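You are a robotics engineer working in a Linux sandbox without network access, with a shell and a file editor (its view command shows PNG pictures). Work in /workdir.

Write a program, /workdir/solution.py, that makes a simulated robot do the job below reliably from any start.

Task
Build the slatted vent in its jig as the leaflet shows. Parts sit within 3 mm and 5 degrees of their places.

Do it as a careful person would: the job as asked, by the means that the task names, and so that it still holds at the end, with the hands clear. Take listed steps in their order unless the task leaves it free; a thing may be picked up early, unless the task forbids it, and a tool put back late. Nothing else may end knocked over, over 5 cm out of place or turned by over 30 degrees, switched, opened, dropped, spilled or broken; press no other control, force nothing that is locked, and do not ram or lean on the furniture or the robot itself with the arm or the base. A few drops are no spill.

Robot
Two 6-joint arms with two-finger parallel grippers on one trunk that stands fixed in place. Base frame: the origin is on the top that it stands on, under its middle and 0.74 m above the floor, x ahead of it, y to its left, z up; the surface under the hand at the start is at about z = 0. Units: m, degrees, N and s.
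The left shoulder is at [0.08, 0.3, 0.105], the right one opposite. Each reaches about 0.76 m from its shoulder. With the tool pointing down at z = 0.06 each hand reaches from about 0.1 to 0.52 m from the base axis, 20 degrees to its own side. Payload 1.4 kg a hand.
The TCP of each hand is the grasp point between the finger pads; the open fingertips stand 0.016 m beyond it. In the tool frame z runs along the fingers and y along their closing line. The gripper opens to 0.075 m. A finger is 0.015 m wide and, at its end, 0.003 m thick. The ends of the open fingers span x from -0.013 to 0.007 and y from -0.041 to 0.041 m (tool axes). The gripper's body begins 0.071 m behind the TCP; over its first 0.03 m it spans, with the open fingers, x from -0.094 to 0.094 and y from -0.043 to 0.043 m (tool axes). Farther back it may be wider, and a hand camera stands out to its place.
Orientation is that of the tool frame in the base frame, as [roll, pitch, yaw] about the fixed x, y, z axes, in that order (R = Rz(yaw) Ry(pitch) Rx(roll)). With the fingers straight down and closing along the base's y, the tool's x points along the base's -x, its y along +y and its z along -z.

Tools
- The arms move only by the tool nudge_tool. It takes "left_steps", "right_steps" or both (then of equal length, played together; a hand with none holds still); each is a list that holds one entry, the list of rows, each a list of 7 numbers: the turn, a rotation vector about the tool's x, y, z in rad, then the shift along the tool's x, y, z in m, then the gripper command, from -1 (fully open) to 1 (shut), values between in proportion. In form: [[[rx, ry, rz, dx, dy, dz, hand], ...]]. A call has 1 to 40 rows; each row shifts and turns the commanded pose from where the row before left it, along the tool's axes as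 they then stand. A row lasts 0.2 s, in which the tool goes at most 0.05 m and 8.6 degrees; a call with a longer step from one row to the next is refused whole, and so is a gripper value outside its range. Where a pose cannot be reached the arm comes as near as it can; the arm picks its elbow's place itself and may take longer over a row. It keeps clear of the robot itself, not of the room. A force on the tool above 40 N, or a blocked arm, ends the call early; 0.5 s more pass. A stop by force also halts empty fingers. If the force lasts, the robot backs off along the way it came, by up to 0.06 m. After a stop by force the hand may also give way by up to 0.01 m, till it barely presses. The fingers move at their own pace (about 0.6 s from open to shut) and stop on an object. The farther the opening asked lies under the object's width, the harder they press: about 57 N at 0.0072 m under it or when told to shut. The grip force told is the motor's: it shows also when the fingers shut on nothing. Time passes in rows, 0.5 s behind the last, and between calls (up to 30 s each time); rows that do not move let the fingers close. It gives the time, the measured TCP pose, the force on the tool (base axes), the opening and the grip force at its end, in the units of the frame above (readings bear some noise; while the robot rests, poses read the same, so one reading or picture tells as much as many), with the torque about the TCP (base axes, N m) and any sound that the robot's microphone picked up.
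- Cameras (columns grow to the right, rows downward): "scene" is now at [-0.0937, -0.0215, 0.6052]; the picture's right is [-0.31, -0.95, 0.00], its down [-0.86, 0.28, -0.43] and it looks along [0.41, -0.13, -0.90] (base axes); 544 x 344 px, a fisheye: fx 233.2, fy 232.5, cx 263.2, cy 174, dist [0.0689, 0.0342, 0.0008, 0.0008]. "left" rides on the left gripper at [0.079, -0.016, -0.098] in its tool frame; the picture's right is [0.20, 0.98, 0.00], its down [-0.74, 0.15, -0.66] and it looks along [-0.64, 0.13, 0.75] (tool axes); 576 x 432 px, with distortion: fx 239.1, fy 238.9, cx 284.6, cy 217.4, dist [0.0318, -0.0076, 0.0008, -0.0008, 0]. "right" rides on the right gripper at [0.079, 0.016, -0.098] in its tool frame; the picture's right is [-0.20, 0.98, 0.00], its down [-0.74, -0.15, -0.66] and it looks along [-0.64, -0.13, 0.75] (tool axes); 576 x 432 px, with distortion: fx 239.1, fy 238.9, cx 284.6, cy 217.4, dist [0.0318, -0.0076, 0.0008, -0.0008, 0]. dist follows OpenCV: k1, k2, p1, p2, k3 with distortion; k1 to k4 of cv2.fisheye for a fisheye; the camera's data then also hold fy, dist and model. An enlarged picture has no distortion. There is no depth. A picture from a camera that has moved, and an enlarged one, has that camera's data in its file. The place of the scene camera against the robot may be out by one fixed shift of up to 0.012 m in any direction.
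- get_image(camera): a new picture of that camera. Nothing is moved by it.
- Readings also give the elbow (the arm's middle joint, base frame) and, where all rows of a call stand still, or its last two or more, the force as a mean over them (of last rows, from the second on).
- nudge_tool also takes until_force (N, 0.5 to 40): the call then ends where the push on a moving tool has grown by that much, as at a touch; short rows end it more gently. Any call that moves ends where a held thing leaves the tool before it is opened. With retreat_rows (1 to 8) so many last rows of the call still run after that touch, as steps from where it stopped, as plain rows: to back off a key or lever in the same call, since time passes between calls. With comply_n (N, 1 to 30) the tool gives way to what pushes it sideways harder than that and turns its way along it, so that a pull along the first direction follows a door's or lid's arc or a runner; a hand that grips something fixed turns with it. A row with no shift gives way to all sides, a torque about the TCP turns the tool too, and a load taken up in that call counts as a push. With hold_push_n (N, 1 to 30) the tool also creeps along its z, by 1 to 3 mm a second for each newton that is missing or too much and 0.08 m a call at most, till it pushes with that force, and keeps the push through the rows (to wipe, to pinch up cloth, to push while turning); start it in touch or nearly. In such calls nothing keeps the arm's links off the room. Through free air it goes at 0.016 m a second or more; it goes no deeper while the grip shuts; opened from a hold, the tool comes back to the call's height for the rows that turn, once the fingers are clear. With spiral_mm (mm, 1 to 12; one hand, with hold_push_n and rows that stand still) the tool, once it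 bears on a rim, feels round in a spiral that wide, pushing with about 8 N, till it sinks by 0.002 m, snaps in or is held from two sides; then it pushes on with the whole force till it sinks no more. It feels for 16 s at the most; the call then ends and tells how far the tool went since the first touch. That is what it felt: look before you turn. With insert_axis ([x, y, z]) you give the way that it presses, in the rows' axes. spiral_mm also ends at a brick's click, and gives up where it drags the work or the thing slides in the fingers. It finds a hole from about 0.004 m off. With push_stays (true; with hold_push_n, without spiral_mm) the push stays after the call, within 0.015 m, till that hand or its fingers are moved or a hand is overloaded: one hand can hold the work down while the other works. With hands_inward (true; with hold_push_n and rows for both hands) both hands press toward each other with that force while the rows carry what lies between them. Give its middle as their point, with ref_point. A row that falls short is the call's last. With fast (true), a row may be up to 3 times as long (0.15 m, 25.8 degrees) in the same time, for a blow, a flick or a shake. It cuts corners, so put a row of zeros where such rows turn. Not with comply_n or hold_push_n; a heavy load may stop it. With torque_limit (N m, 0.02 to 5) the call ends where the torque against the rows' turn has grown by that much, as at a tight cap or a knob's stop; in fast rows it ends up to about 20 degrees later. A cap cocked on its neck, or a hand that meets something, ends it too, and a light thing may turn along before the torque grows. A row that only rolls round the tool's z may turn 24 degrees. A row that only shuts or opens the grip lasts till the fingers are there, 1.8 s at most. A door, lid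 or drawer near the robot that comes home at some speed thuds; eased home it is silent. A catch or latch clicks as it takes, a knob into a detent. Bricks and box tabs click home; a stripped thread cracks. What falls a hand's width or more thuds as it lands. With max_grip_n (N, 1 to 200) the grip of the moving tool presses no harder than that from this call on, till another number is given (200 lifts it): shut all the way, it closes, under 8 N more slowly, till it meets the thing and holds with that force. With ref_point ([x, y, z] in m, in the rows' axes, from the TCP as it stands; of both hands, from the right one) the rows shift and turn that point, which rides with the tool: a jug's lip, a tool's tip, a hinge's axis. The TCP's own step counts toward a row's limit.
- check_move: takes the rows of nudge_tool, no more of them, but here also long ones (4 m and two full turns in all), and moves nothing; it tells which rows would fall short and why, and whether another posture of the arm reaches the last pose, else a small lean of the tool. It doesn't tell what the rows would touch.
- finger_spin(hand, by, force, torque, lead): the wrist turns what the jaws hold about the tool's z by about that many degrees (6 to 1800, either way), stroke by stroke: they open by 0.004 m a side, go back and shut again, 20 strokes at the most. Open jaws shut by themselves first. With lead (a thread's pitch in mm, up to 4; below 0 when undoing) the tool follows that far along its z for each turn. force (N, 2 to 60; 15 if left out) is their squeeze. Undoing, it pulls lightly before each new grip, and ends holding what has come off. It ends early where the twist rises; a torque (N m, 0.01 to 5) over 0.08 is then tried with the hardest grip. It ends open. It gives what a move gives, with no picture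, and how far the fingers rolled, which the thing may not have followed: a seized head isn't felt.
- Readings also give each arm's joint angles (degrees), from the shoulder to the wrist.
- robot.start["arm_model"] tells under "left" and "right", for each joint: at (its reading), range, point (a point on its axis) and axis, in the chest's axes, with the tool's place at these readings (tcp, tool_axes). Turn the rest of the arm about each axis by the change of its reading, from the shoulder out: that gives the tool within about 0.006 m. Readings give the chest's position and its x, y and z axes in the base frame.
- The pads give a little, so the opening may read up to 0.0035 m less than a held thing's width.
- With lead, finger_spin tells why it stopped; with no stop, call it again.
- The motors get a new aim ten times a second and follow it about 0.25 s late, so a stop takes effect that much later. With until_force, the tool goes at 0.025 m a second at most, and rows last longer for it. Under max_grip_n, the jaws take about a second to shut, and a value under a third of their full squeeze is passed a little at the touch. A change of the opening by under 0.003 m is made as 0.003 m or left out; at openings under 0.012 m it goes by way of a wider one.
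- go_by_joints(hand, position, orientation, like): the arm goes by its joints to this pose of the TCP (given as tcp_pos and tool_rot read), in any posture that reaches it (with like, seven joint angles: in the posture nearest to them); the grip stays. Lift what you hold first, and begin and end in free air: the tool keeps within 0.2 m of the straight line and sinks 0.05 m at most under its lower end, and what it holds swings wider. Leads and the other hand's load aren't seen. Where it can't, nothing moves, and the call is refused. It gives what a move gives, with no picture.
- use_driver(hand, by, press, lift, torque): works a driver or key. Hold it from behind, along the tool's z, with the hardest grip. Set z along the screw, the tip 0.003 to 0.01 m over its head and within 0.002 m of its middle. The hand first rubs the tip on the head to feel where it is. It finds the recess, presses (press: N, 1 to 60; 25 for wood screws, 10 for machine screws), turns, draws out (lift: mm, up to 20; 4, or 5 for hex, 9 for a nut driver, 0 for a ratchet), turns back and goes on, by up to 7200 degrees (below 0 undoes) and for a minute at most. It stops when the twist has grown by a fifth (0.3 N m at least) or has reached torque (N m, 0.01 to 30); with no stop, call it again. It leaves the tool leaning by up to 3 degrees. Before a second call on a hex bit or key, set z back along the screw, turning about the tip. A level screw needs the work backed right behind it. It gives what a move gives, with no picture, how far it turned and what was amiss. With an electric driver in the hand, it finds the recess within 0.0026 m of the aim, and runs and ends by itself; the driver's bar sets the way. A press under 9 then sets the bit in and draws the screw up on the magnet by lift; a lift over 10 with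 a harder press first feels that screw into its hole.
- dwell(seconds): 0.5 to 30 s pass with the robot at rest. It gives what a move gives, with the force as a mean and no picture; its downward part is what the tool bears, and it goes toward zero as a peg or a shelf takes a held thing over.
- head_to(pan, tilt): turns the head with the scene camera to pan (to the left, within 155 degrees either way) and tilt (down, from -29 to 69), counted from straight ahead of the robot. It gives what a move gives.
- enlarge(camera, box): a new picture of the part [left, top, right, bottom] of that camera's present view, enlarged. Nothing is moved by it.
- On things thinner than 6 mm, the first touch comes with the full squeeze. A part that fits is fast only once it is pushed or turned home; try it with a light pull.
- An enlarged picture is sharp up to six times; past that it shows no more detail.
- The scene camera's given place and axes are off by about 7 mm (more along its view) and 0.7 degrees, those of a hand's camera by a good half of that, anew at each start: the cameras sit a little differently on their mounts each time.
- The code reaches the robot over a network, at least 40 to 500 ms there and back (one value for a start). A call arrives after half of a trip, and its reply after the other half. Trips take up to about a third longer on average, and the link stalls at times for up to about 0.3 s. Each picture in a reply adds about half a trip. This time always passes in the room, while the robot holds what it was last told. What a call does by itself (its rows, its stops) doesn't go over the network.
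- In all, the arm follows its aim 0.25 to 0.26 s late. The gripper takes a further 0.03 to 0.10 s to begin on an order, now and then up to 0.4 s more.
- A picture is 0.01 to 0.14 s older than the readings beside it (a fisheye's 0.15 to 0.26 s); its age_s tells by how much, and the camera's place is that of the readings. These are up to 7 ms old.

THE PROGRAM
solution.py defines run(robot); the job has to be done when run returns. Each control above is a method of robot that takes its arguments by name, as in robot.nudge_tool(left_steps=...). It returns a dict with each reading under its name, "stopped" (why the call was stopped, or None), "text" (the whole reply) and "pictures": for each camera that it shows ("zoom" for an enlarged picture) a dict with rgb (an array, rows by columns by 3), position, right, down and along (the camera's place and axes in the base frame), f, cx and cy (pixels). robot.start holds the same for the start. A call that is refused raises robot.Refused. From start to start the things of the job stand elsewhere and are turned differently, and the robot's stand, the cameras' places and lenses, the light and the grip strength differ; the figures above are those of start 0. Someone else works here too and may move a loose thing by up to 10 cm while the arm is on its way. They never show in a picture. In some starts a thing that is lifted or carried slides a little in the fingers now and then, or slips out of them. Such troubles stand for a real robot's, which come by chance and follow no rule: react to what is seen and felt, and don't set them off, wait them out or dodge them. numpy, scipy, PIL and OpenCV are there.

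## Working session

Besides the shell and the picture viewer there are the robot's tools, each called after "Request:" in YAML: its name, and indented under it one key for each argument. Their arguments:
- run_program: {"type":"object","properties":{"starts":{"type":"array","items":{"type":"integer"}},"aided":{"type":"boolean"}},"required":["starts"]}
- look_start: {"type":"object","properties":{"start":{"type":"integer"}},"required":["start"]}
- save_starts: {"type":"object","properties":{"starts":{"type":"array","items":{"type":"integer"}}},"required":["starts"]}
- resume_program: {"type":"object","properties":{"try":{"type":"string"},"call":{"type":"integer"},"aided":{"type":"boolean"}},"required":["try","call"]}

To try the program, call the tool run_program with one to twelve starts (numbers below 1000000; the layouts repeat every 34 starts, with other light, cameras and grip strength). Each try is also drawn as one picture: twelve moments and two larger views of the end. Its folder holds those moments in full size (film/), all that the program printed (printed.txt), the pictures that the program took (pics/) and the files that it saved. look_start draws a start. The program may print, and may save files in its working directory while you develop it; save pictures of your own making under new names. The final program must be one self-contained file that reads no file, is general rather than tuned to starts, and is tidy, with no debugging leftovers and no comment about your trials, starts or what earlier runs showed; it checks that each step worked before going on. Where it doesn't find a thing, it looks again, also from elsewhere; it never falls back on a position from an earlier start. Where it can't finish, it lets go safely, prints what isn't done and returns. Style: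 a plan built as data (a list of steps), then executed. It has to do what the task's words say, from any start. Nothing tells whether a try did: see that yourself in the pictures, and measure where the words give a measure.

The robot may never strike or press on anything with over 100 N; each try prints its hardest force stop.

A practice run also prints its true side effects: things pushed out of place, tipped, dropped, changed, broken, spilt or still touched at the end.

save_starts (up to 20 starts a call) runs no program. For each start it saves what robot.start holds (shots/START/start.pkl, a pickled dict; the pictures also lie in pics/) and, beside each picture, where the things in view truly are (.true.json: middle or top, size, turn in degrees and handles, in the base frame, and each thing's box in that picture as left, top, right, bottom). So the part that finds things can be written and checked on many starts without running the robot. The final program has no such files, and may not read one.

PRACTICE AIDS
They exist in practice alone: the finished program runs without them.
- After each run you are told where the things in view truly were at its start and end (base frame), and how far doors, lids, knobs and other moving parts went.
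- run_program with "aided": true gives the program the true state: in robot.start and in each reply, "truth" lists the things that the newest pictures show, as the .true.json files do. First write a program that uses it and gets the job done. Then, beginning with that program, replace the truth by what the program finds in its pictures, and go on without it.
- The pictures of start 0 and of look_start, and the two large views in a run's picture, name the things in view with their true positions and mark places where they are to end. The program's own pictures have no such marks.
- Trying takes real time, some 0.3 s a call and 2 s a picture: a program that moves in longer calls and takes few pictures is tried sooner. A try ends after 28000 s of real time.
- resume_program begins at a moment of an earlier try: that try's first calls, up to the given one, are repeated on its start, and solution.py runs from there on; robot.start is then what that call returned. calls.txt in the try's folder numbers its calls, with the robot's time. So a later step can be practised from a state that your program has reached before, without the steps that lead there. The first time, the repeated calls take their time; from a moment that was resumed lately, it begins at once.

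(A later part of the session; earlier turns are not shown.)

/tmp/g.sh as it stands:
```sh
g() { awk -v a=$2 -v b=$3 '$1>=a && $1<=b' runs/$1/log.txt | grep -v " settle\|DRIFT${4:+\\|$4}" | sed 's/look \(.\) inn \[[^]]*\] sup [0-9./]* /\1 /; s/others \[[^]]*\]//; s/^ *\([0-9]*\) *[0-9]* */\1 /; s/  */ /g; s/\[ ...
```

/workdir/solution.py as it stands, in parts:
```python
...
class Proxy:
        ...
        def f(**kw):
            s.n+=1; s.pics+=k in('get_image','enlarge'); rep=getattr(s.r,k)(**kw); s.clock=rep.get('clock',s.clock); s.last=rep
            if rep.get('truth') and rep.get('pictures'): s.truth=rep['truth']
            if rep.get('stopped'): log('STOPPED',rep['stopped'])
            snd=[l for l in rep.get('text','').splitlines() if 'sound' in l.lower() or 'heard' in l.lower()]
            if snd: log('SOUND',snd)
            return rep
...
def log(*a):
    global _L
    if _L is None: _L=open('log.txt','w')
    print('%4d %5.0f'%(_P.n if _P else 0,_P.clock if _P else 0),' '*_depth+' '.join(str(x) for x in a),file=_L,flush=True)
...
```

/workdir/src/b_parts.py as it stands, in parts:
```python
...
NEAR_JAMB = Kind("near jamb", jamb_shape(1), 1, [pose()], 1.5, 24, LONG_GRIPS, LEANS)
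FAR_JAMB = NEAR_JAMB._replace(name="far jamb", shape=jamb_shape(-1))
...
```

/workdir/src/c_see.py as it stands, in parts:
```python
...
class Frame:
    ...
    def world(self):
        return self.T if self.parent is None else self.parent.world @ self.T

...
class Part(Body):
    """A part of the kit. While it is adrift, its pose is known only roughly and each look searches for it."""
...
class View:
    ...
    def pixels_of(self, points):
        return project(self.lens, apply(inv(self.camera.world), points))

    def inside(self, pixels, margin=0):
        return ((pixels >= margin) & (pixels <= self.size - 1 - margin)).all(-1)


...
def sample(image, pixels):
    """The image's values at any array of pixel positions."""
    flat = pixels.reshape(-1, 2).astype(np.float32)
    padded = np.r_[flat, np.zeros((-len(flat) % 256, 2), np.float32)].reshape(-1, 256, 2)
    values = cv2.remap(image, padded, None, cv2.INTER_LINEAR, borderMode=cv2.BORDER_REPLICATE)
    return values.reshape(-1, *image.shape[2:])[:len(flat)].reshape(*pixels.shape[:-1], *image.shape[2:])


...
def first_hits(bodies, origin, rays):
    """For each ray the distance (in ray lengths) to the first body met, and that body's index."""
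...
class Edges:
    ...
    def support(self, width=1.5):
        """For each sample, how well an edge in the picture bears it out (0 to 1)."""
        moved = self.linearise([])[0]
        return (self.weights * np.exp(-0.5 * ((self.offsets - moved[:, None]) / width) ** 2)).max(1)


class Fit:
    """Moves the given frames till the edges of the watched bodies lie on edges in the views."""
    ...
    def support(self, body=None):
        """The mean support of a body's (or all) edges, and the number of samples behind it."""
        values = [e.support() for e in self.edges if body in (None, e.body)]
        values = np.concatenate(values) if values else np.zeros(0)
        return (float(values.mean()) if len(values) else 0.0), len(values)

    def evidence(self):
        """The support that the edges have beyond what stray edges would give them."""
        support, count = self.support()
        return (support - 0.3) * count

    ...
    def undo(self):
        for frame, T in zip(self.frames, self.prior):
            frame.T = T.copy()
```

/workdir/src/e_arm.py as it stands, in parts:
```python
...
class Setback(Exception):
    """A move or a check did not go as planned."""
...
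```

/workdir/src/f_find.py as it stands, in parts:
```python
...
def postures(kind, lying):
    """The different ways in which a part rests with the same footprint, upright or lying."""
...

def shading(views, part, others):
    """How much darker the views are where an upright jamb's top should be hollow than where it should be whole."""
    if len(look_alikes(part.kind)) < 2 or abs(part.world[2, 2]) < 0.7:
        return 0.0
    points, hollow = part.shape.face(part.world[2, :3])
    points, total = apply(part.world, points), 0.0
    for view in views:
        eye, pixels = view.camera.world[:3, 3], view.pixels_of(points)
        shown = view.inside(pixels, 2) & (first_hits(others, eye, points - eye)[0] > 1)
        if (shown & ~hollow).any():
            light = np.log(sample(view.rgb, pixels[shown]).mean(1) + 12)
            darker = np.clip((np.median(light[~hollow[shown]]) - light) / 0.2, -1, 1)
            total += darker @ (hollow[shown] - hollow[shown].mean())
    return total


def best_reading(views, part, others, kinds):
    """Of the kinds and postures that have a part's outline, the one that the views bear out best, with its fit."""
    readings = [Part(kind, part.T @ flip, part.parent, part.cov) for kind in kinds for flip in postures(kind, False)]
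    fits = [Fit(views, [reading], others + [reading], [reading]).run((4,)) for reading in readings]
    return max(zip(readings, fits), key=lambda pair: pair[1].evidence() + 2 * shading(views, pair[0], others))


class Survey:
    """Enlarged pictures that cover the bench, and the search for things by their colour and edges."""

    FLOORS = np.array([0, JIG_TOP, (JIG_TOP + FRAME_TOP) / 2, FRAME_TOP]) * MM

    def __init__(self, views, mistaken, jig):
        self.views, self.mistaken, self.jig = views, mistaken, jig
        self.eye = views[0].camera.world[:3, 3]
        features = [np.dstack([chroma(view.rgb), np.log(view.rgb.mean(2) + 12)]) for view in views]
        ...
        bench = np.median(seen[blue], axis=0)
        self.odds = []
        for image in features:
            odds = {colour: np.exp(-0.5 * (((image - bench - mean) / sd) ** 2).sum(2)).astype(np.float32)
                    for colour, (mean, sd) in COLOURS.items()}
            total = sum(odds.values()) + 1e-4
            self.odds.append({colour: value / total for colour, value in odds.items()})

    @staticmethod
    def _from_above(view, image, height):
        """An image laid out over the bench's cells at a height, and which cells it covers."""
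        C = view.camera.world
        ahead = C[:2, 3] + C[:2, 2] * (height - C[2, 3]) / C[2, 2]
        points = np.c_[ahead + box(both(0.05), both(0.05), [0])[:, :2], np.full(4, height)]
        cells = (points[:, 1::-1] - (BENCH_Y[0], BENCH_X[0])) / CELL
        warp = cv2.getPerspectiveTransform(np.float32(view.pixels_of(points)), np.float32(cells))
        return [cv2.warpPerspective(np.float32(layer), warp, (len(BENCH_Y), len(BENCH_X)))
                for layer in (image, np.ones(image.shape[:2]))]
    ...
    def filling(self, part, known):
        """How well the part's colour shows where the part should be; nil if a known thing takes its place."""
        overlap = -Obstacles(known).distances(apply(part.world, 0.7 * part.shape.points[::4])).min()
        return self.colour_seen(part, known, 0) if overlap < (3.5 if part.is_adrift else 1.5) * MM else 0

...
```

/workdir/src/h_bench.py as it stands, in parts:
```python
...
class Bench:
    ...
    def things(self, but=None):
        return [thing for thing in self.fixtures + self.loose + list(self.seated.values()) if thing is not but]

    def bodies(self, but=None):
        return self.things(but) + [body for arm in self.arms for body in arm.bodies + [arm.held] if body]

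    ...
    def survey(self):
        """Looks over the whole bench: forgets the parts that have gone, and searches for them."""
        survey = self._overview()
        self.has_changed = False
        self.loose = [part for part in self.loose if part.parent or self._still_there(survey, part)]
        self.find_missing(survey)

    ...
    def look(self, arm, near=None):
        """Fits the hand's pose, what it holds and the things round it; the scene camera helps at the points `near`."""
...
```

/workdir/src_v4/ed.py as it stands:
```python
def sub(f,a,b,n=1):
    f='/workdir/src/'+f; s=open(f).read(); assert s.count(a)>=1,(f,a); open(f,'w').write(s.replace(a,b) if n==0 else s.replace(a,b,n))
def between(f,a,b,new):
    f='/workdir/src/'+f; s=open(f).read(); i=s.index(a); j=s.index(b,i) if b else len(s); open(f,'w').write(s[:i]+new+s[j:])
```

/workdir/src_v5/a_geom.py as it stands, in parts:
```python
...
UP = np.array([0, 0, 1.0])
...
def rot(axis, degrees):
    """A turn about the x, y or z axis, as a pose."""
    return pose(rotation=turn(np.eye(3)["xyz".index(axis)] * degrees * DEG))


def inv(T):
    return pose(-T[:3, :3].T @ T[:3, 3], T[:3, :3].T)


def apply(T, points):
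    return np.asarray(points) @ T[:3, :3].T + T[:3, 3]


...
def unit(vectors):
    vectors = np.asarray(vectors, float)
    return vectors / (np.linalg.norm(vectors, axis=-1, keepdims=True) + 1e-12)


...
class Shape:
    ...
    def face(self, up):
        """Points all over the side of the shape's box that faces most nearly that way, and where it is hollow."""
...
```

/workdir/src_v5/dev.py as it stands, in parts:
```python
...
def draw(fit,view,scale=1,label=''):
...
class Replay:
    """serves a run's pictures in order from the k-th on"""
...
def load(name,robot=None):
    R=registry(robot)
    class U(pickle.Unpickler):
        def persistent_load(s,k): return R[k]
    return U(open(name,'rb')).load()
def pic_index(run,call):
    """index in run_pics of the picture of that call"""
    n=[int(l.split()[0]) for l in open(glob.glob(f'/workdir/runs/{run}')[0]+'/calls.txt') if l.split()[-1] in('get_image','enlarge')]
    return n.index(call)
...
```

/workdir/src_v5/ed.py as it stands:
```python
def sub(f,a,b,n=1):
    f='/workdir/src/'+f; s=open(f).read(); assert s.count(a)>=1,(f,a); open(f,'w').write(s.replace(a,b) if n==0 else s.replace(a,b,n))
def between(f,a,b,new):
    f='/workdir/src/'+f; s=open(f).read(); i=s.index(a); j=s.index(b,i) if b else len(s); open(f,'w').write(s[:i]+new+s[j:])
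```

View /workdir/pics/m.png

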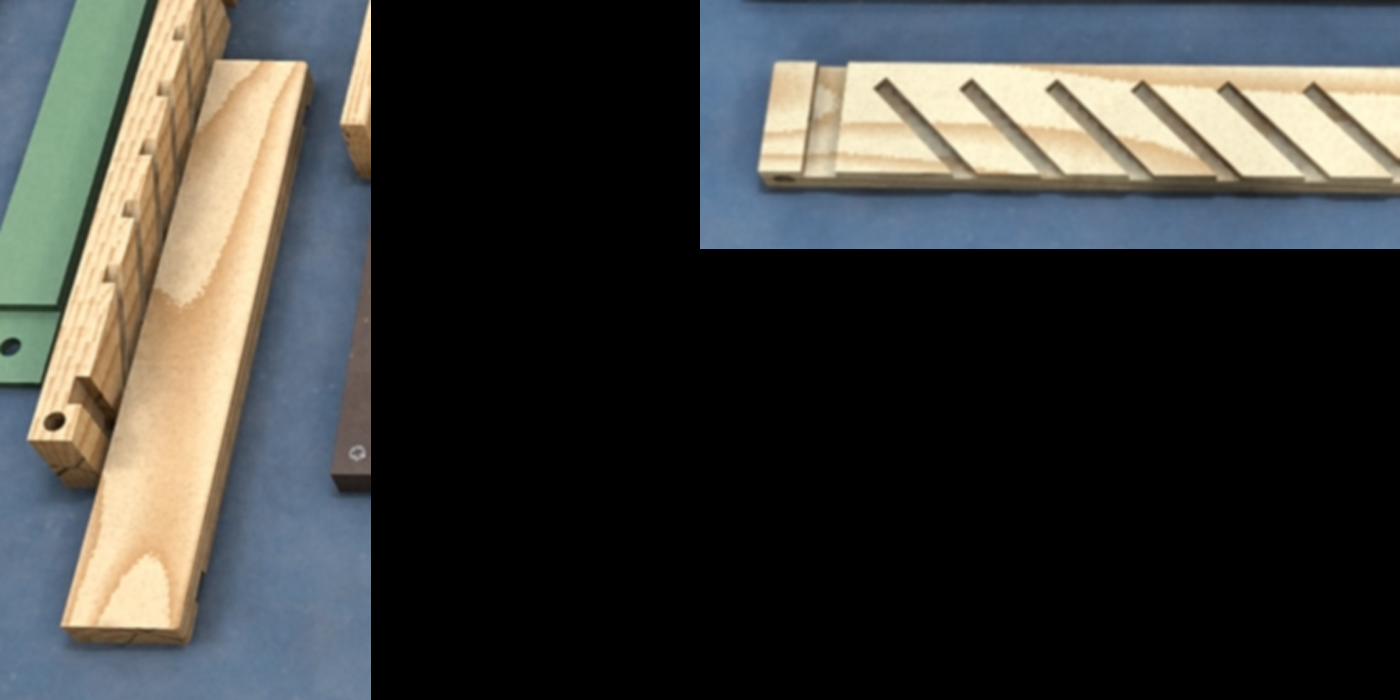

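```bash
cd /workdir; for r in 019_start10 019_start3 021_start10 021_start11 021_start13 021_start2 021_start3 021_start4 021_start5 021_start8 025_start25 025_start30; do awk -v r=$r '/PICK/{p=$4" "$5; up=$0; sub(/.*up/,"up",up); sub(/\].*/,"]",up)} /HAND_OVER/{printf "%s %s %s %s:", r,$1,p,up; n=1} n&&/ part /{match($0,/part [0-9.\/]*/); printf " %s@%s", substr($0,RSTART+5,RLENGTH-5),$1} n&&/WITHDRAW|SETBACK/{print ""; n=0}' runs/$r/log.txt; done; sed -n 1,40p /tmp/s9.py
```

```text
019_start10 115 far jamb up [-0.01 -1.   -0.07]: 0.36/169@119 0.40/167@121 0.41/171@123 0.37/150@125 0.35/147@127 0.36/142@129
019_start10 189 end board up [-0.    1.   -0.01]:
019_start3 180 far jamb up [ 0.   -1.    0.06]: 0.46/133@184 0.53/154@186 0.53/153@188 0.56/158@190 0.59/154@192 0.55/155@194
021_start10 170 end board up [0. 1. 0.]: 0.40/135@174 0.46/127@176 0.47/121@178 0.50/125@180 0.52/137@182 0.55/135@184
021_start11 354 slat at up [-0.34  0.94  0.  ]: 0.60/81@358 0.53/71@360 0.55/71@362 0.51/79@364 0.46/84@366 0.46/82@368
021_start13 147 far jamb up [-0.06  0.06 -1.  ]: 0.36/134@152 0.30/147@154 0.29/158@156
021_start13 361 end board up [0. 1. 0.]: 0.56/102@366 0.52/102@368 0.52/102@370 0.49/102@372 0.45/113@374 0.44/129@376
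021_start2 51 near jamb up [-0. -0. -1.]:
021_start2 354 slat at up [0. 1. 0.]: 0.77/97@359 0.74/102@361 0.73/105@363 0.72/108@365 0.69/117@367 0.72/110@369
021_start2 374 slat at up [0. 1. 0.]: 0.75/62@378 0.65/116@380 0.77/92@382 0.62/125@384 0.61/136@386 0.65/118@388
021_start3 165 end board up [-0.2   0.98  0.07]: 0.53/95@170 0.46/89@172 0.47/90@174 0.45/93@176 0.47/94@178 0.49/94@180
021_start4 699 slat at up [-0.34  0.94 -0.  ]: 0.52/79@703 0.56/87@705 0.56/88@707 0.55/96@709 0.50/111@711 0.49/99@713
021_start4 718 slat at up [-0.34  0.94 -0.  ]: 0.61/133@722 0.56/135@724 0.55/135@726 0.57/137@728 0.59/142@730 0.59/138@732
021_start5 168 end board up [0. 1. 0.]: 0.55/127@173 0.52/149@175 0.52/144@177 0.53/147@179 0.49/147@181 0.49/146@183
021_start5 517 slat at up [0. 1. 0.]: 0.72/73@521 0.73/66@523 0.73/66@525 0.71/68@527 0.64/70@529 0.64/72@531
021_start5 536 slat at up [0. 1. 0.]:
021_start5 547 slat at up [0. 1. 0.]:
021_start5 558 slat at up [0. 1. 0.]: 0.67/93@562 0.56/109@564 0.53/141@566 0.66/136@568 0.62/150@570 0.63/140@572
021_start8 201 end board up [-0.34  0.94  0.03]: 0.77/36@205 0.75/33@207 0.76/36@209 0.75/33@211 0.75/33@213 0.73/33@215
021_start8 710 long facing up [ 0. -1. -0.]: 0.67/59@715 0.69/46@717 0.70/44@719 0.72/38@721 0.69/37@723 0.69/34@725
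025_start25 70 near jamb up [-0.    0.91 -0.42]:
025_start25 123 near jamb up [-0.  1.  0.]:
025_start25 203 near jamb up [0. 1. 0.]: 0.61/104@208 0.59/108@210 0.61/107@212 0.60/90@214 0.58/65@216 0.54/79@218
025_start30 226 near jamb up [-0.01 -0.75 -0.66]: 0.39/46@230 0.35/47@232 0.38/49@234 0.39/33@236 0.38/33@238 0.37/35@240
# first surveys again, against the earlier result
exec(open('/workdir/src/dev.py').read())
for run in sys.argv[1:]:
    d=f'/workdir/runs/{run}'
    B,views=load(sorted(glob.glob(d+'/survey_*.pkl'),key=lambda f:int(f.split('_')[-1][:-4]))[0])
    for k in KIT: k.shape.holes=k.shape.holes
    old=B.loose; oldf=list(B.fixtures); B.loose=[]; B.fixtures=[f for f in B.fixtures if f.name not in(RACK.name,BLOCK.name)]
    B.zoom=None; t=time.time(); S=Survey(views,[],None); j=S.find_fixture('jig',JIG,[]); S.jig=B.jig; B.find_missing(S,False)
    bad=[(p.name,(p.world[:3,3]*1e3).round().tolist()) for p in B.loose if not any(q.kind is p.kind and is_near(p.kind,p.world,q.world,2,2) for q in old)]
    print(run,'%.0fs'%(time.time()-t),'jig %.1f'%(apart(j[0].T,B.jig.T)[0]*1e3),len(B.loose),bad,flush=True)
```

```bash
cd /workdir; cat > /tmp/r4.py <<'E'
exec(open('/workdir/src/dev.py').read())
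def shade(views,part,others):
    total=0.0; info=[]
    for view in views:
        eye=view.camera.world[:3,3]; toward=unit(eye-part.world[:3,3])@part.world[:3,2]
        points,hollow=part.shape.face(np.array([0,0,toward])); points=apply(part.world,points); pixels=view.pixels_of(points)
        shown=view.inside(pixels,2)&(first_hits(others,eye,points-eye)[0]>1)&(apply(inv(view.camera.world),points)[:,2]>0.03)
        if (shown&~hollow).any():
            light=np.log(sample(view.rgb,pixels[shown]).mean(1)+12); darker=np.clip((np.median(light[~hollow[shown]])-light)/0.2,-1,1)
            total+=darker@(hollow[shown]-hollow[shown].mean()); info.append((round(toward,2),int(hollow[shown].sum())))
    return round(total,1),info
ims=[]
for run,calls in (('019_start10',(119,121)),('019_start3',(184,186)),('021_start13',(152,154)),('025_start25',(208,210)),('025_start30',(230,232)),('021_start8',(715,))):
  for c in calls:
    try: b,arm,a,k,st=load(f'runs/{run}/lk/{c:04d}.pkl')
    except Exception as e: print(run,c,repr(e)); continue
    arm.robot=Replay(run,pic_index(run,c)); part=[o.held for o in b.arms if o.held][0]
    fit=b.look(arm); views=fit.views; others=b.bodies(but=part); others=[o for o in others if o is not part]
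    out=[]
    for flip in postures(part.kind,False):
        r=Part(part.kind,part.T@flip,part.parent,part.cov); f=Fit(views,[r],others+[r],[r]).run((8,4)); out.append('%.2f/%d %.0f %s'%(*f.support(),f.evidence(),shade(views,r,others)))
    print(run,c,' | '.join(out))
    if c==calls[0]: ims.append(cv2.resize(draw(fit,views[0],label=run),(520,390)))
while len(ims)%3: ims.append(ims[0]*0)
cv2.imwrite('/workdir/pics/m.png',np.vstack([np.hstack(ims[i:i+3]) for i in range(0,len(ims),3)]))
E
python3 /tmp/r4.py
```

```text
019_start10 119 0.36/169 10 (np.float64(135.0), [(np.float64(0.91), 186)]) | 0.34/174 7 (np.float64(6.8), [(np.float64(0.91), 212)]) | 0.34/104 4 (np.float64(-10.8), [(np.float64(-0.91), 32)]) | 0.31/183 2 (np.float64(28.0), [(np.float64(-0.91), 32)])
019_start10 121 0.40/168 16 (np.float64(125.4), [(np.float64(0.88), 186)]) | 0.35/170 9 (np.float64(-9.0), [(np.float64(0.88), 212)]) | 0.36/101 7 (np.float64(-21.1), [(np.float64(-0.88), 32)]) | 0.34/179 7 (np.float64(21.9), [(np.float64(-0.89), 32)])
019_start3 184 0.46/133 21 (np.float64(128.6), [(np.float64(0.84), 181)]) | 0.36/138 9 (np.float64(-31.6), [(np.float64(0.85), 203)]) | 0.40/83 8 (np.float64(-19.0), [(np.float64(-0.84), 32)]) | 0.41/127 14 (np.float64(23.6), [(np.float64(-0.83), 29)])
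019_start3 186 0.53/154 35 (np.float64(125.5), [(np.float64(0.79), 176)]) | 0.39/144 13 (np.float64(-42.2), [(np.float64(0.8), 201)]) | 0.44/87 12 (np.float64(-25.5), [(np.float64(-0.8), 32)]) | 0.46/138 22 (np.float64(16.9), [(np.float64(-0.8), 19)])
021_start13 152 0.37/131 9 (np.float64(7.9), [(np.float64(0.85), 206)]) | 0.35/146 7 (np.float64(-23.2), [(np.float64(0.86), 212)]) | 0.47/85 15 (np.float64(-14.1), [(np.float64(-0.86), 32)]) | 0.41/115 13 (np.float64(-12.3), [(np.float64(-0.85), 32)])
021_start13 154 0.31/149 1 (np.float64(17.8), [(np.float64(0.82), 198)]) | 0.31/146 2 (np.float64(-22.7), [(np.float64(0.83), 212)]) | 0.42/84 10 (np.float64(-13.5), [(np.float64(-0.83), 32)]) | 0.35/121 6 (np.float64(-16.0), [(np.float64(-0.81), 32)])
025_start25 208 0.63/103 34 (np.float64(147.7), [(np.float64(0.89), 194)]) | 0.51/128 27 (np.float64(0.4), [(np.float64(0.88), 186)]) | 0.57/130 36 (np.float64(-3.8), [(np.float64(-0.91), 32)]) | 0.56/62 16 (np.float64(28.1), [(np.float64(-0.89), 32)])
025_start25 210 0.59/108 32 (np.float64(141.3), [(np.float64(0.88), 195)]) | 0.57/107 29 (np.float64(14.4), [(np.float64(0.87), 186)]) | 0.59/132 39 (np.float64(0.4), [(np.float64(-0.89), 32)]) | 0.53/66 15 (np.float64(28.2), [(np.float64(-0.88), 32)])
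025_start30 230 0.40/45 4 (np.float64(10.6), [(np.float64(0.87), 192)]) | 0.26/44 -2 (np.float64(-40.1), [(np.float64(0.87), 212)]) | 0.49/11 2 (np.float64(-7.8), [(np.float64(-0.88), 32)]) | 0.50/13 3 (np.float64(-16.0), [(np.float64(-0.88), 32)])
025_start30 232 0.34/47 2 (np.float64(18.4), [(np.float64(0.85), 188)]) | 0.24/53 -3 (np.float64(-33.3), [(np.float64(0.85), 212)]) | 0.44/24 3 (np.float64(3.7), [(np.float64(-0.85), 32)]) | 0.46/15 2 (np.float64(-13.6), [(np.float64(-0.85), 32)])
021_start8 715 0.68/59 22 (np.float64(-77.0), [(np.float64(0.7), 576)]) | 0.69/37 14 (np.float64(0.0), [(np.float64(-0.71), 0)])
```

View /workdir/pics/m.png

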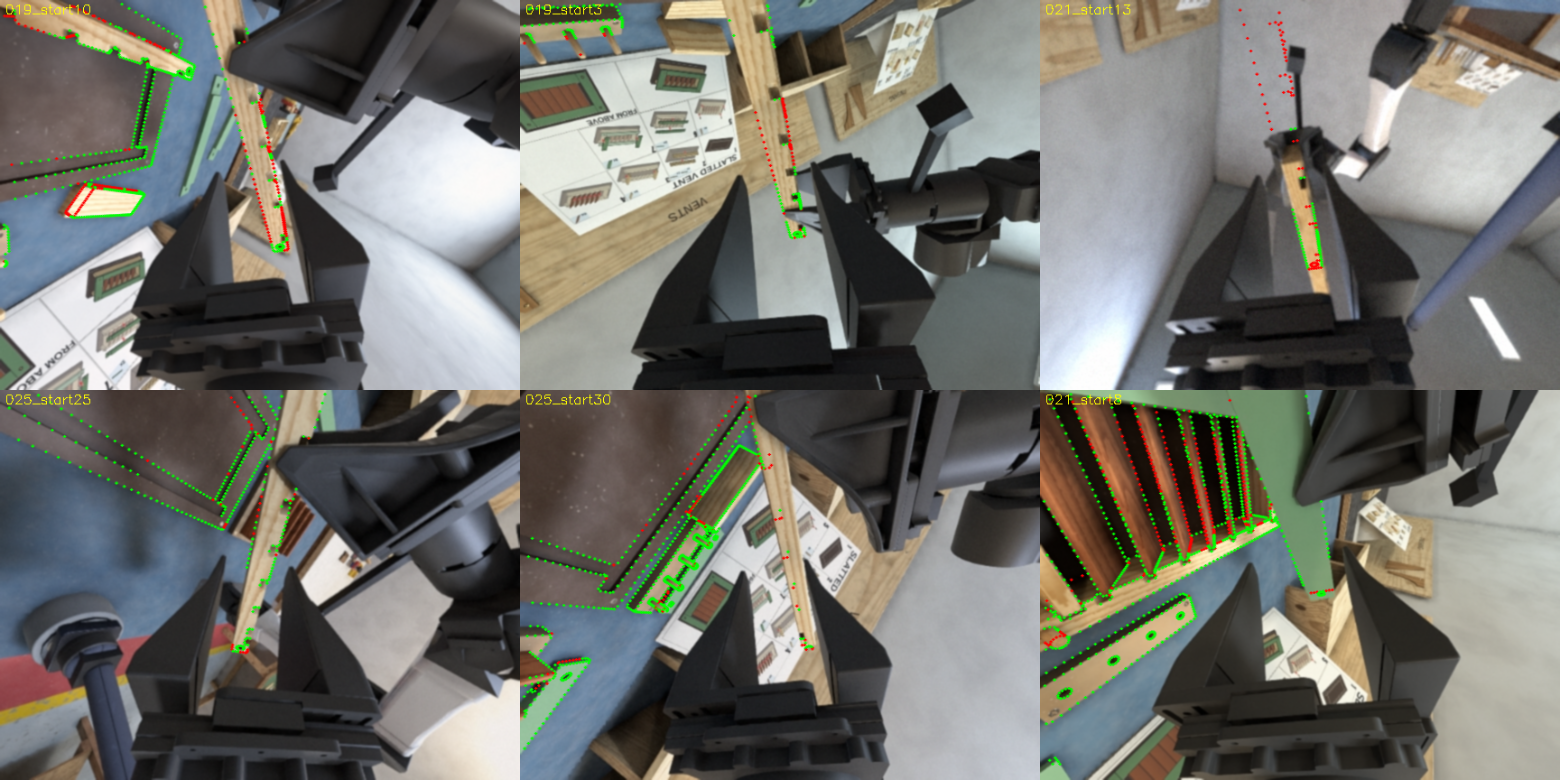

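```bash
cd /workdir; source /tmp/g.sh; W=200 g 025_start30 385 400 " go \| follow\| lower"; ls runs/025_start30/survey_*; cat > /tmp/r5.py <<'E'
exec(open('/workdir/src/dev.py').read())
for f in sys.argv[1:]:
    B,views=load(f); S=Survey(views,[],B.jig)
    out=[]
    for p in B.loose:
        if p.parent is None:
            fit=Fit(views,[p],B.bodies(),[p]).run((6,4)); sh=shading(views,p,B.bodies(but=p)); fit.undo()
            out.append('%s %.2f f%.2f%s'%(p.name[:1]+p.name.split()[-1][:1],fit.support()[0],S.filling(p,B.things(but=p)),' sh%.0f'%sh if 'jamb' in p.name else ''))
    print(f.split('/')[1],' | '.join(out))
E
python3 /tmp/r5.py $(ls runs/025_start30/survey_39* runs/025_start30/survey_40* 2>/dev/null) $(ls runs/025_start*/survey_2[0-9].pkl runs/024_start*/survey_2[0-9].pkl)
```

```text
387 r held 0.44/353 [-15.2 1.3 -11.5|-0.08 -1.95 -0.58] seat [-1.4 -5.1 -0.9|-1.02 0.21 0.17] 
389 opening 28.6 -> 28.3 F[1. 2. 0.]
389 WITHDRAW
391 r part 0.44/230 [-26.5 2.2 -62.0| 0.17 -1.15 -0.70] 
394 SEARCH
398 SURVEY missing {} jig [301.35 6.26] []
399 opening 65.4 -> 65.5 F[1. 0. 0.]
400 opening 28.6 -> 28.3 F[0. -1. -0.]
400 END real 1425s
runs/025_start30/survey_100.pkl
runs/025_start30/survey_126.pkl
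runs/025_start30/survey_130.pkl
runs/025_start30/survey_141.pkl
runs/025_start30/survey_149.pkl
runs/025_start30/survey_153.pkl
runs/025_start30/survey_164.pkl
runs/025_start30/survey_168.pkl
runs/025_start30/survey_194.pkl
runs/025_start30/survey_202.pkl
runs/025_start30/survey_206.pkl
runs/025_start30/survey_23.pkl
runs/025_start30/survey_398.pkl
runs/025_start30/survey_56.pkl
runs/025_start30/survey_64.pkl
runs/025_start30/survey_72.pkl
runs/025_start30/survey_80.pkl
runs/025_start30/survey_88.pkl
runs/025_start30/survey_96.pkl
025_start30 lf 0.69 f1.00 | sf 0.83 f1.00 | lf 0.67 f1.00 | sf 0.84 f1.00 | fj 0.51 f1.00 sh415 | eb 0.77 f1.00 | eb 0.42 f1.00 | nj 0.39 f0.93 sh22
024_start35 nj 0.78 f1.00 sh412 | fj 0.56 f1.00 sh423 | eb 0.73 f1.00 | eb 0.77 f1.00 | lf 0.76 f1.00 | sf 0.86 f1.00 | sf 0.81 f1.00 | lf 0.68 f0.92
024_start46 fj 0.56 f0.91 sh275 | eb 0.69 f0.95 | eb 0.52 f0.99 | lf 0.74 f1.00 | sf 0.83 f1.00 | lf 0.67 f1.00 | sf 0.82 f1.00
024_start47 nj 0.79 f1.00 sh409 | fj 0.58 f1.00 sh422 | eb 0.67 f1.00 | eb 0.63 f0.99 | lf 0.79 f1.00 | lf 0.80 f1.00 | sf 0.80 f1.00 | sf 0.82 f1.00
024_start48 fj 0.62 f1.00 sh417 | nj 0.78 f1.00 sh380 | eb 0.73 f1.00 | eb 0.61 f1.00 | lf 0.77 f1.00 | sf 0.84 f1.00 | sf 0.83 f1.00 | lf 0.72 f1.00
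024_start49 nj 0.76 f1.00 sh412 | fj 0.55 f1.00 sh429 | eb 0.66 f1.00 | eb 0.63 f1.00 | sf 0.84 f1.00 | sf 0.84 f1.00 | lf 0.76 f1.00 | lf 0.75 f1.00
024_start50 nj 0.81 f1.00 sh414 | fj 0.78 f1.00 sh206 | eb 0.73 f1.00 | eb 0.62 f1.00 | sf 0.85 f1.00 | lf 0.71 f1.00 | sf 0.75 f1.00 | lf 0.75 f1.00
024_start51 nj 0.77 f1.00 sh390 | fj 0.58 f1.00 sh418 | eb 0.78 f1.00 | eb 0.72 f1.00 | lf 0.80 f1.00 | sf 0.84 f1.00 | sf 0.81 f1.00 | lf 0.78 f1.00
024_start52 nj 0.84 f1.00 sh329 | fj 0.59 f1.00 sh422 | eb 0.76 f1.00 | eb 0.61 f1.00 | sf 0.79 f1.00 | sf 0.81 f1.00 | lf 0.71 f1.00 | lf 0.69 f1.00
024_start53 fj 0.59 f1.00 sh430 | nj 0.79 f1.00 sh255 | eb 0.67 f1.00 | eb 0.63 f1.00 | sf 0.85 f1.00 | lf 0.74 f1.00 | lf 0.78 f1.00 | sf 0.84 f1.00
024_start68 nj 0.64 f0.99 sh432 | fj 0.61 f1.00 sh425 | eb 0.76 f1.00 | eb 0.67 f1.00 | lf 0.78 f1.00 | sf 0.80 f1.00 | sf 0.82 f1.00 | lf 0.75 f1.00
024_start70 eb 0.73 f1.00 | nj 0.82 f0.87 sh199 | fj 0.55 f0.98 sh200 | eb 0.66 f1.00 | lf 0.88 f1.00 | lf 0.78 f1.00 | sf 0.80 f1.00 | sf 0.82 f1.00
024_start71 nj 0.77 f1.00 sh365 | fj 0.56 f1.00 sh434 | eb 0.74 f0.99 | eb 0.68 f1.00 | lf 0.75 f1.00 | sf 0.81 f1.00 | sf 0.79 f1.00 | lf 0.74 f0.84
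025_start20 nj 0.81 f1.00 sh183 | fj 0.58 f1.00 sh223 | eb 0.79 f1.00 | eb 0.58 f1.00 | lf 0.81 f1.00 | sf 0.85 f1.00 | sf 0.84 f1.00 | lf 0.71 f1.00
025_start21 nj 0.77 f1.00 sh403 | fj 0.55 f1.00 sh410 | eb 0.70 f1.00 | eb 0.64 f1.00 | lf 0.76 f1.00 | sf 0.78 f1.00 | sf 0.78 f1.00 | lf 0.66 f1.00
025_start22 nj 0.79 f1.00 sh419 | fj 0.63 f1.00 sh380 | eb 0.79 f1.00 | eb 0.61 f1.00 | lf 0.78 f1.00 | sf 0.79 f1.00 | sf 0.83 f1.00 | lf 0.70 f1.00
025_start23 fj 0.60 f1.00 sh404 | nj 0.79 f0.99 sh196 | eb 0.78 f0.99 | eb 0.69 f1.00 | lf 0.78 f1.00 | sf 0.78 f1.00 | sf 0.76 f1.00 | lf 0.71 f1.00
025_start24 nj 0.81 f1.00 sh393 | fj 0.68 f1.00 sh164 | eb 0.70 f1.00 | eb 0.65 f1.00 | lf 0.75 f1.00 | lf 0.75 f1.00 | sf 0.78 f1.00 | sf 0.85 f1.00
025_start25 nj 0.67 f1.00 sh429 | fj 0.58 f1.00 sh414 | eb 0.74 f1.00 | eb 0.46 f1.00 | lf 0.75 f1.00 | lf 0.78 f1.00 | sf 0.83 f1.00 | sf 0.80 f0.99
025_start26 fj 0.50 f0.94 sh399 | nj 0.71 f0.76 sh386 | eb 0.73 f0.96 | eb 0.69 f0.92 | sf 0.86 f1.00 | sf 0.82 f1.00 | lf 0.72 f1.00 | lf 0.66 f1.00
025_start27 nj 0.79 f0.99 sh211 | fj 0.59 f1.00 sh280 | eb 0.75 f1.00 | eb 0.75 f1.00 | lf 0.76 f1.00 | lf 0.75 f1.00 | sf 0.78 f1.00 | sf 0.80 f1.00
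025_start28 nj 0.79 f1.00 sh288 | fj 0.57 f1.00 sh425 | eb 0.75 f1.00 | eb 0.69 f1.00 | lf 0.74 f1.00 | sf 0.80 f1.00 | sf 0.77 f1.00 | lf 0.60 f1.00
025_start29 nj 0.75 f1.00 sh218 | eb 0.82 f1.00 | fj 0.60 f1.00 sh200 | eb 0.73 f1.00 | lf 0.75 f1.00 | lf 0.75 f1.00 | sf 0.83 f1.00 | sf 0.79 f1.00
025_start30 nj 0.77 f1.00 sh416 | fj 0.56 f1.00 sh425 | eb 0.79 f1.00 | eb 0.75 f1.00 | lf 0.80 f1.00 | sf 0.83 f1.00 | lf 0.73 f1.00 | sf 0.84 f1.00
025_start31 nj 0.76 f1.00 sh412 | fj 0.56 f1.00 sh416 | eb 0.63 f1.00 | eb 0.71 f1.00 | lf 0.78 f1.00 | sf 0.76 f1.00 | sf 0.80 f1.00 | lf 0.79 f1.00
```

```bash
cd /workdir; cat > /tmp/e1.py <<'E'
exec(open('/workdir/src/ed.py').read())
between('f_find.py','def shading(views','def best_reading','''def is_jamb(part):
    return part.kind in (NEAR_JAMB, FAR_JAMB)


def shading(views, part, others, facing):
    """How much darker the views are where the part's side that faces that way should be hollow than where it is whole."""
    points, hollow = part.shape.face(facing)
    points, total = apply(part.world, points), 0.0
    for view in views:
        eye, pixels = view.camera.world[:3, 3], view.pixels_of(points)
        shown = view.inside(pixels, 2) & (first_hits(others, eye, points - eye)[0] > 1)
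        if (shown & ~hollow).any():
            light = np.log(sample(view.rgb, pixels[shown]).mean(1) + 12)
            darker = np.clip((np.median(light[~hollow[shown]]) - light) / 0.2, -1, 1)
            total += darker @ (hollow[shown] - hollow[shown].mean())
    return total


def shows_mouths(views, jamb, others):
    """Whether the mouths of a jamb's housings show where its top is thought to be."""
    return shading(views, jamb, others, UP) > 55


''')
between('f_find.py','    readings = [Part(kind, part.T @ flip','class Survey','''    def evidence(reading, fit):
        stands_on_edge = is_jamb(reading) and abs(reading.world[2, 2]) > 0.7
        return fit.evidence() + (2 * shading(views, reading, others, reading.world[2, :3]) if stands_on_edge else 0)

    readings = [Part(kind, part.T @ flip, part.parent, part.cov) for kind in kinds for flip in postures(kind, False)]
    fits = [Fit(views, [reading], others + [reading], [reading]).run((4,)) for reading in readings]
    return max(zip(readings, fits), key=lambda pair: evidence(*pair))


''')
sub('h_bench.py','''        fit.undo()
        return fit.support()[0] > 0.36 and survey.filling(part, self.things(but=part)) > 0.6
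''','''        is_misread = is_jamb(part) and part.world[2, 2] > 0.9 and not shows_mouths(survey.views, part, self.bodies(but=part))
        fit.undo()
        return fit.support()[0] > 0.36 and survey.filling(part, self.things(but=part)) > 0.6 and not is_misread
''')
sub('h_bench.py','''        return self.things(but) + [body for arm in self.arms for body in arm.bodies + [arm.held] if body]''',
'''        carried = [body for arm in self.arms for body in arm.bodies + [arm.held] if body and body is not but]
        return self.things(but) + carried''')
sub('h_bench.py','''    @staticmethod
    def take(arm, part):''','''    def check_offered(self, arm, part):
        """Makes sure that the part which the other hand offers is there; a jamb held from its plain side may be askew."""
        fit = self.look(arm)
        is_guessed = is_jamb(part) and not part.shape.face(-part.T[2, :3])[1].any()
        if is_guessed and not shows_mouths(fit.views, part, self.bodies(but=part)):
            part.grips = [grip @ rot("y", 180) for grip in part.grips]
            raise Setback(f"the {part.name} is the other way up")
        if fit.support(part)[0] < 0.3:
            raise Setback(f"the {part.name} is not to be seen in the other hand")

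    @staticmethod
    def take(arm, part):''')
E
sed -n '/def _follow_load/,/part.T, part.cov = grip, cov/p' src/h_bench.py | head -3; grep -n "is_adrift" src/*.py | grep -v "^src/debug\|^src/x"
```

```text
    def _follow_load(part, views, bodies):
        """Puts a held part where it was gripped or last slid to, unless the views clearly show a new slide."""
        def evidence_at(T):
src/c_see.py:34:    def __init__(self, kind, T, parent=None, cov=None, is_adrift=False):
src/c_see.py:36:        self.kind, self.is_adrift, self.was_missed = kind, is_adrift, False
src/f_find.py:184:        fallen = [Part(kind, T, cov=spread(4, 6 if kind is DOWEL else (7, 3, 3)), is_adrift=True)
src/f_find.py:224:        if guess.is_adrift:
src/f_find.py:225:            part.is_adrift, part.cov = True, 4 * fit.cov_of(part) + spread(1.5, 1.5)
src/f_find.py:249:        return self.colour_seen(part, known, 0) if overlap < (3.5 if part.is_adrift else 1.5) * MM else 0
src/h_bench.py:200:        offered = [other.held for other in self.arms if other.held and other.held.is_adrift]
src/h_bench.py:203:        adrift = [thing for thing in watched if getattr(thing, "is_adrift", False)]
src/h_bench.py:260:        part.grips, part.is_adrift, arm.held = [part.T], False, part
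src/i_grip.py:135:            if part.is_adrift and part.kind is not step.kind and room.distances(
src/i_grip.py:140:        for group in ([part for part in parts if part.is_adrift], [part for part in parts if not part.is_adrift]):
src/j_do.py:272:        part.is_adrift, part.cov = True, grip_cov + spread_from(grip, giver.tool.cov) + spread(3, 1.5)
src/j_do.py:331:                arm.held.is_adrift = False
src/j_do.py:360:            part.presses, part.is_adrift = 0, True
src/sim0.py:37:                part=s.arm.held; s.arm.held=None; part.parent=None; part.is_adrift=False; part.T=B.seat(leg.step)@s.twin
```

```bash
cd /workdir; wc -l src/*.py; cat /tmp/e1.py
```

```text
   206 src/a_geom.py
   138 src/b_parts.py
     9 src/build.py
   292 src/c_see.py
    61 src/d_kin.py
   182 src/debug.py
    65 src/dev.py
   265 src/e_arm.py
     4 src/ed.py
   282 src/f_find.py
    61 src/g_plan.py
   272 src/h_bench.py
   426 src/i_grip.py
   391 src/j_do.py
    21 src/kin0.py
    14 src/mont.py
    49 src/sim0.py
     7 src/truth.py
    13 src/x10.py
    16 src/x8.py
    23 src/x9.py
    45 src/xl2.py
    44 src/xlib.py
  2886 total
exec(open('/workdir/src/ed.py').read())
between('f_find.py','def shading(views','def best_reading','''def is_jamb(part):
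    return part.kind in (NEAR_JAMB, FAR_JAMB)


def shading(views, part, others, facing):
    """How much darker the views are where the part's side that faces that way should be hollow than where it is whole."""
    points, hollow = part.shape.face(facing)
    points, total = apply(part.world, points), 0.0
    for view in views:
        eye, pixels = view.camera.world[:3, 3], view.pixels_of(points)
        shown = view.inside(pixels, 2) & (first_hits(others, eye, points - eye)[0] > 1)
        if (shown & ~hollow).any():
            light = np.log(sample(view.rgb, pixels[shown]).mean(1) + 12)
            darker = np.clip((np.median(light[~hollow[shown]]) - light) / 0.2, -1, 1)
            total += darker @ (hollow[shown] - hollow[shown].mean())
    return total


def shows_mouths(views, jamb, others):
    """Whether the mouths of a jamb's housings show where its top is thought to be."""
    return shading(views, jamb, others, UP) > 55


''')
between('f_find.py','    readings = [Part(kind, part.T @ flip','class Survey','''    def evidence(reading, fit):
        stands_on_edge = is_jamb(reading) and abs(reading.world[2, 2]) > 0.7
        return fit.evidence() + (2 * shading(views, reading, others, reading.world[2, :3]) if stands_on_edge else 0)

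    readings = [Part(kind, part.T @ flip, part.parent, part.cov) for kind in kinds for flip in postures(kind, False)]
    fits = [Fit(views, [reading], others + [reading], [reading]).run((4,)) for reading in readings]
    return max(zip(readings, fits), key=lambda pair: evidence(*pair))


''')
sub('h_bench.py','''        fit.undo()
        return fit.support()[0] > 0.36 and survey.filling(part, self.things(but=part)) > 0.6
''','''        is_misread = is_jamb(part) and part.world[2, 2] > 0.9 and not shows_mouths(survey.views, part, self.bodies(but=part))
        fit.undo()
        return fit.support()[0] > 0.36 and survey.filling(part, self.things(but=part)) > 0.6 and not is_misread
''')
sub('h_bench.py','''        return self.things(but) + [body for arm in self.arms for body in arm.bodies + [arm.held] if body]''',
'''        carried = [body for arm in self.arms for body in arm.bodies + [arm.held] if body and body is not but]
        return self.things(but) + carried''')
sub('h_bench.py','''    @staticmethod
    def take(arm, part):''','''    def check_offered(self, arm, part):
        """Makes sure that the part which the other hand offers is there; a jamb held from its plain side may be askew."""
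        fit = self.look(arm)
        is_guessed = is_jamb(part) and not part.shape.face(-part.T[2, :3])[1].any()
        if is_guessed and not shows_mouths(fit.views, part, self.bodies(but=part)):
            part.grips = [grip @ rot("y", 180) for grip in part.grips]
            raise Setback(f"the {part.name} is the other way up")
        if fit.support(part)[0] < 0.3:
            raise Setback(f"the {part.name} is not to be seen in the other hand")

    @staticmethod
    def take(arm, part):''')
```

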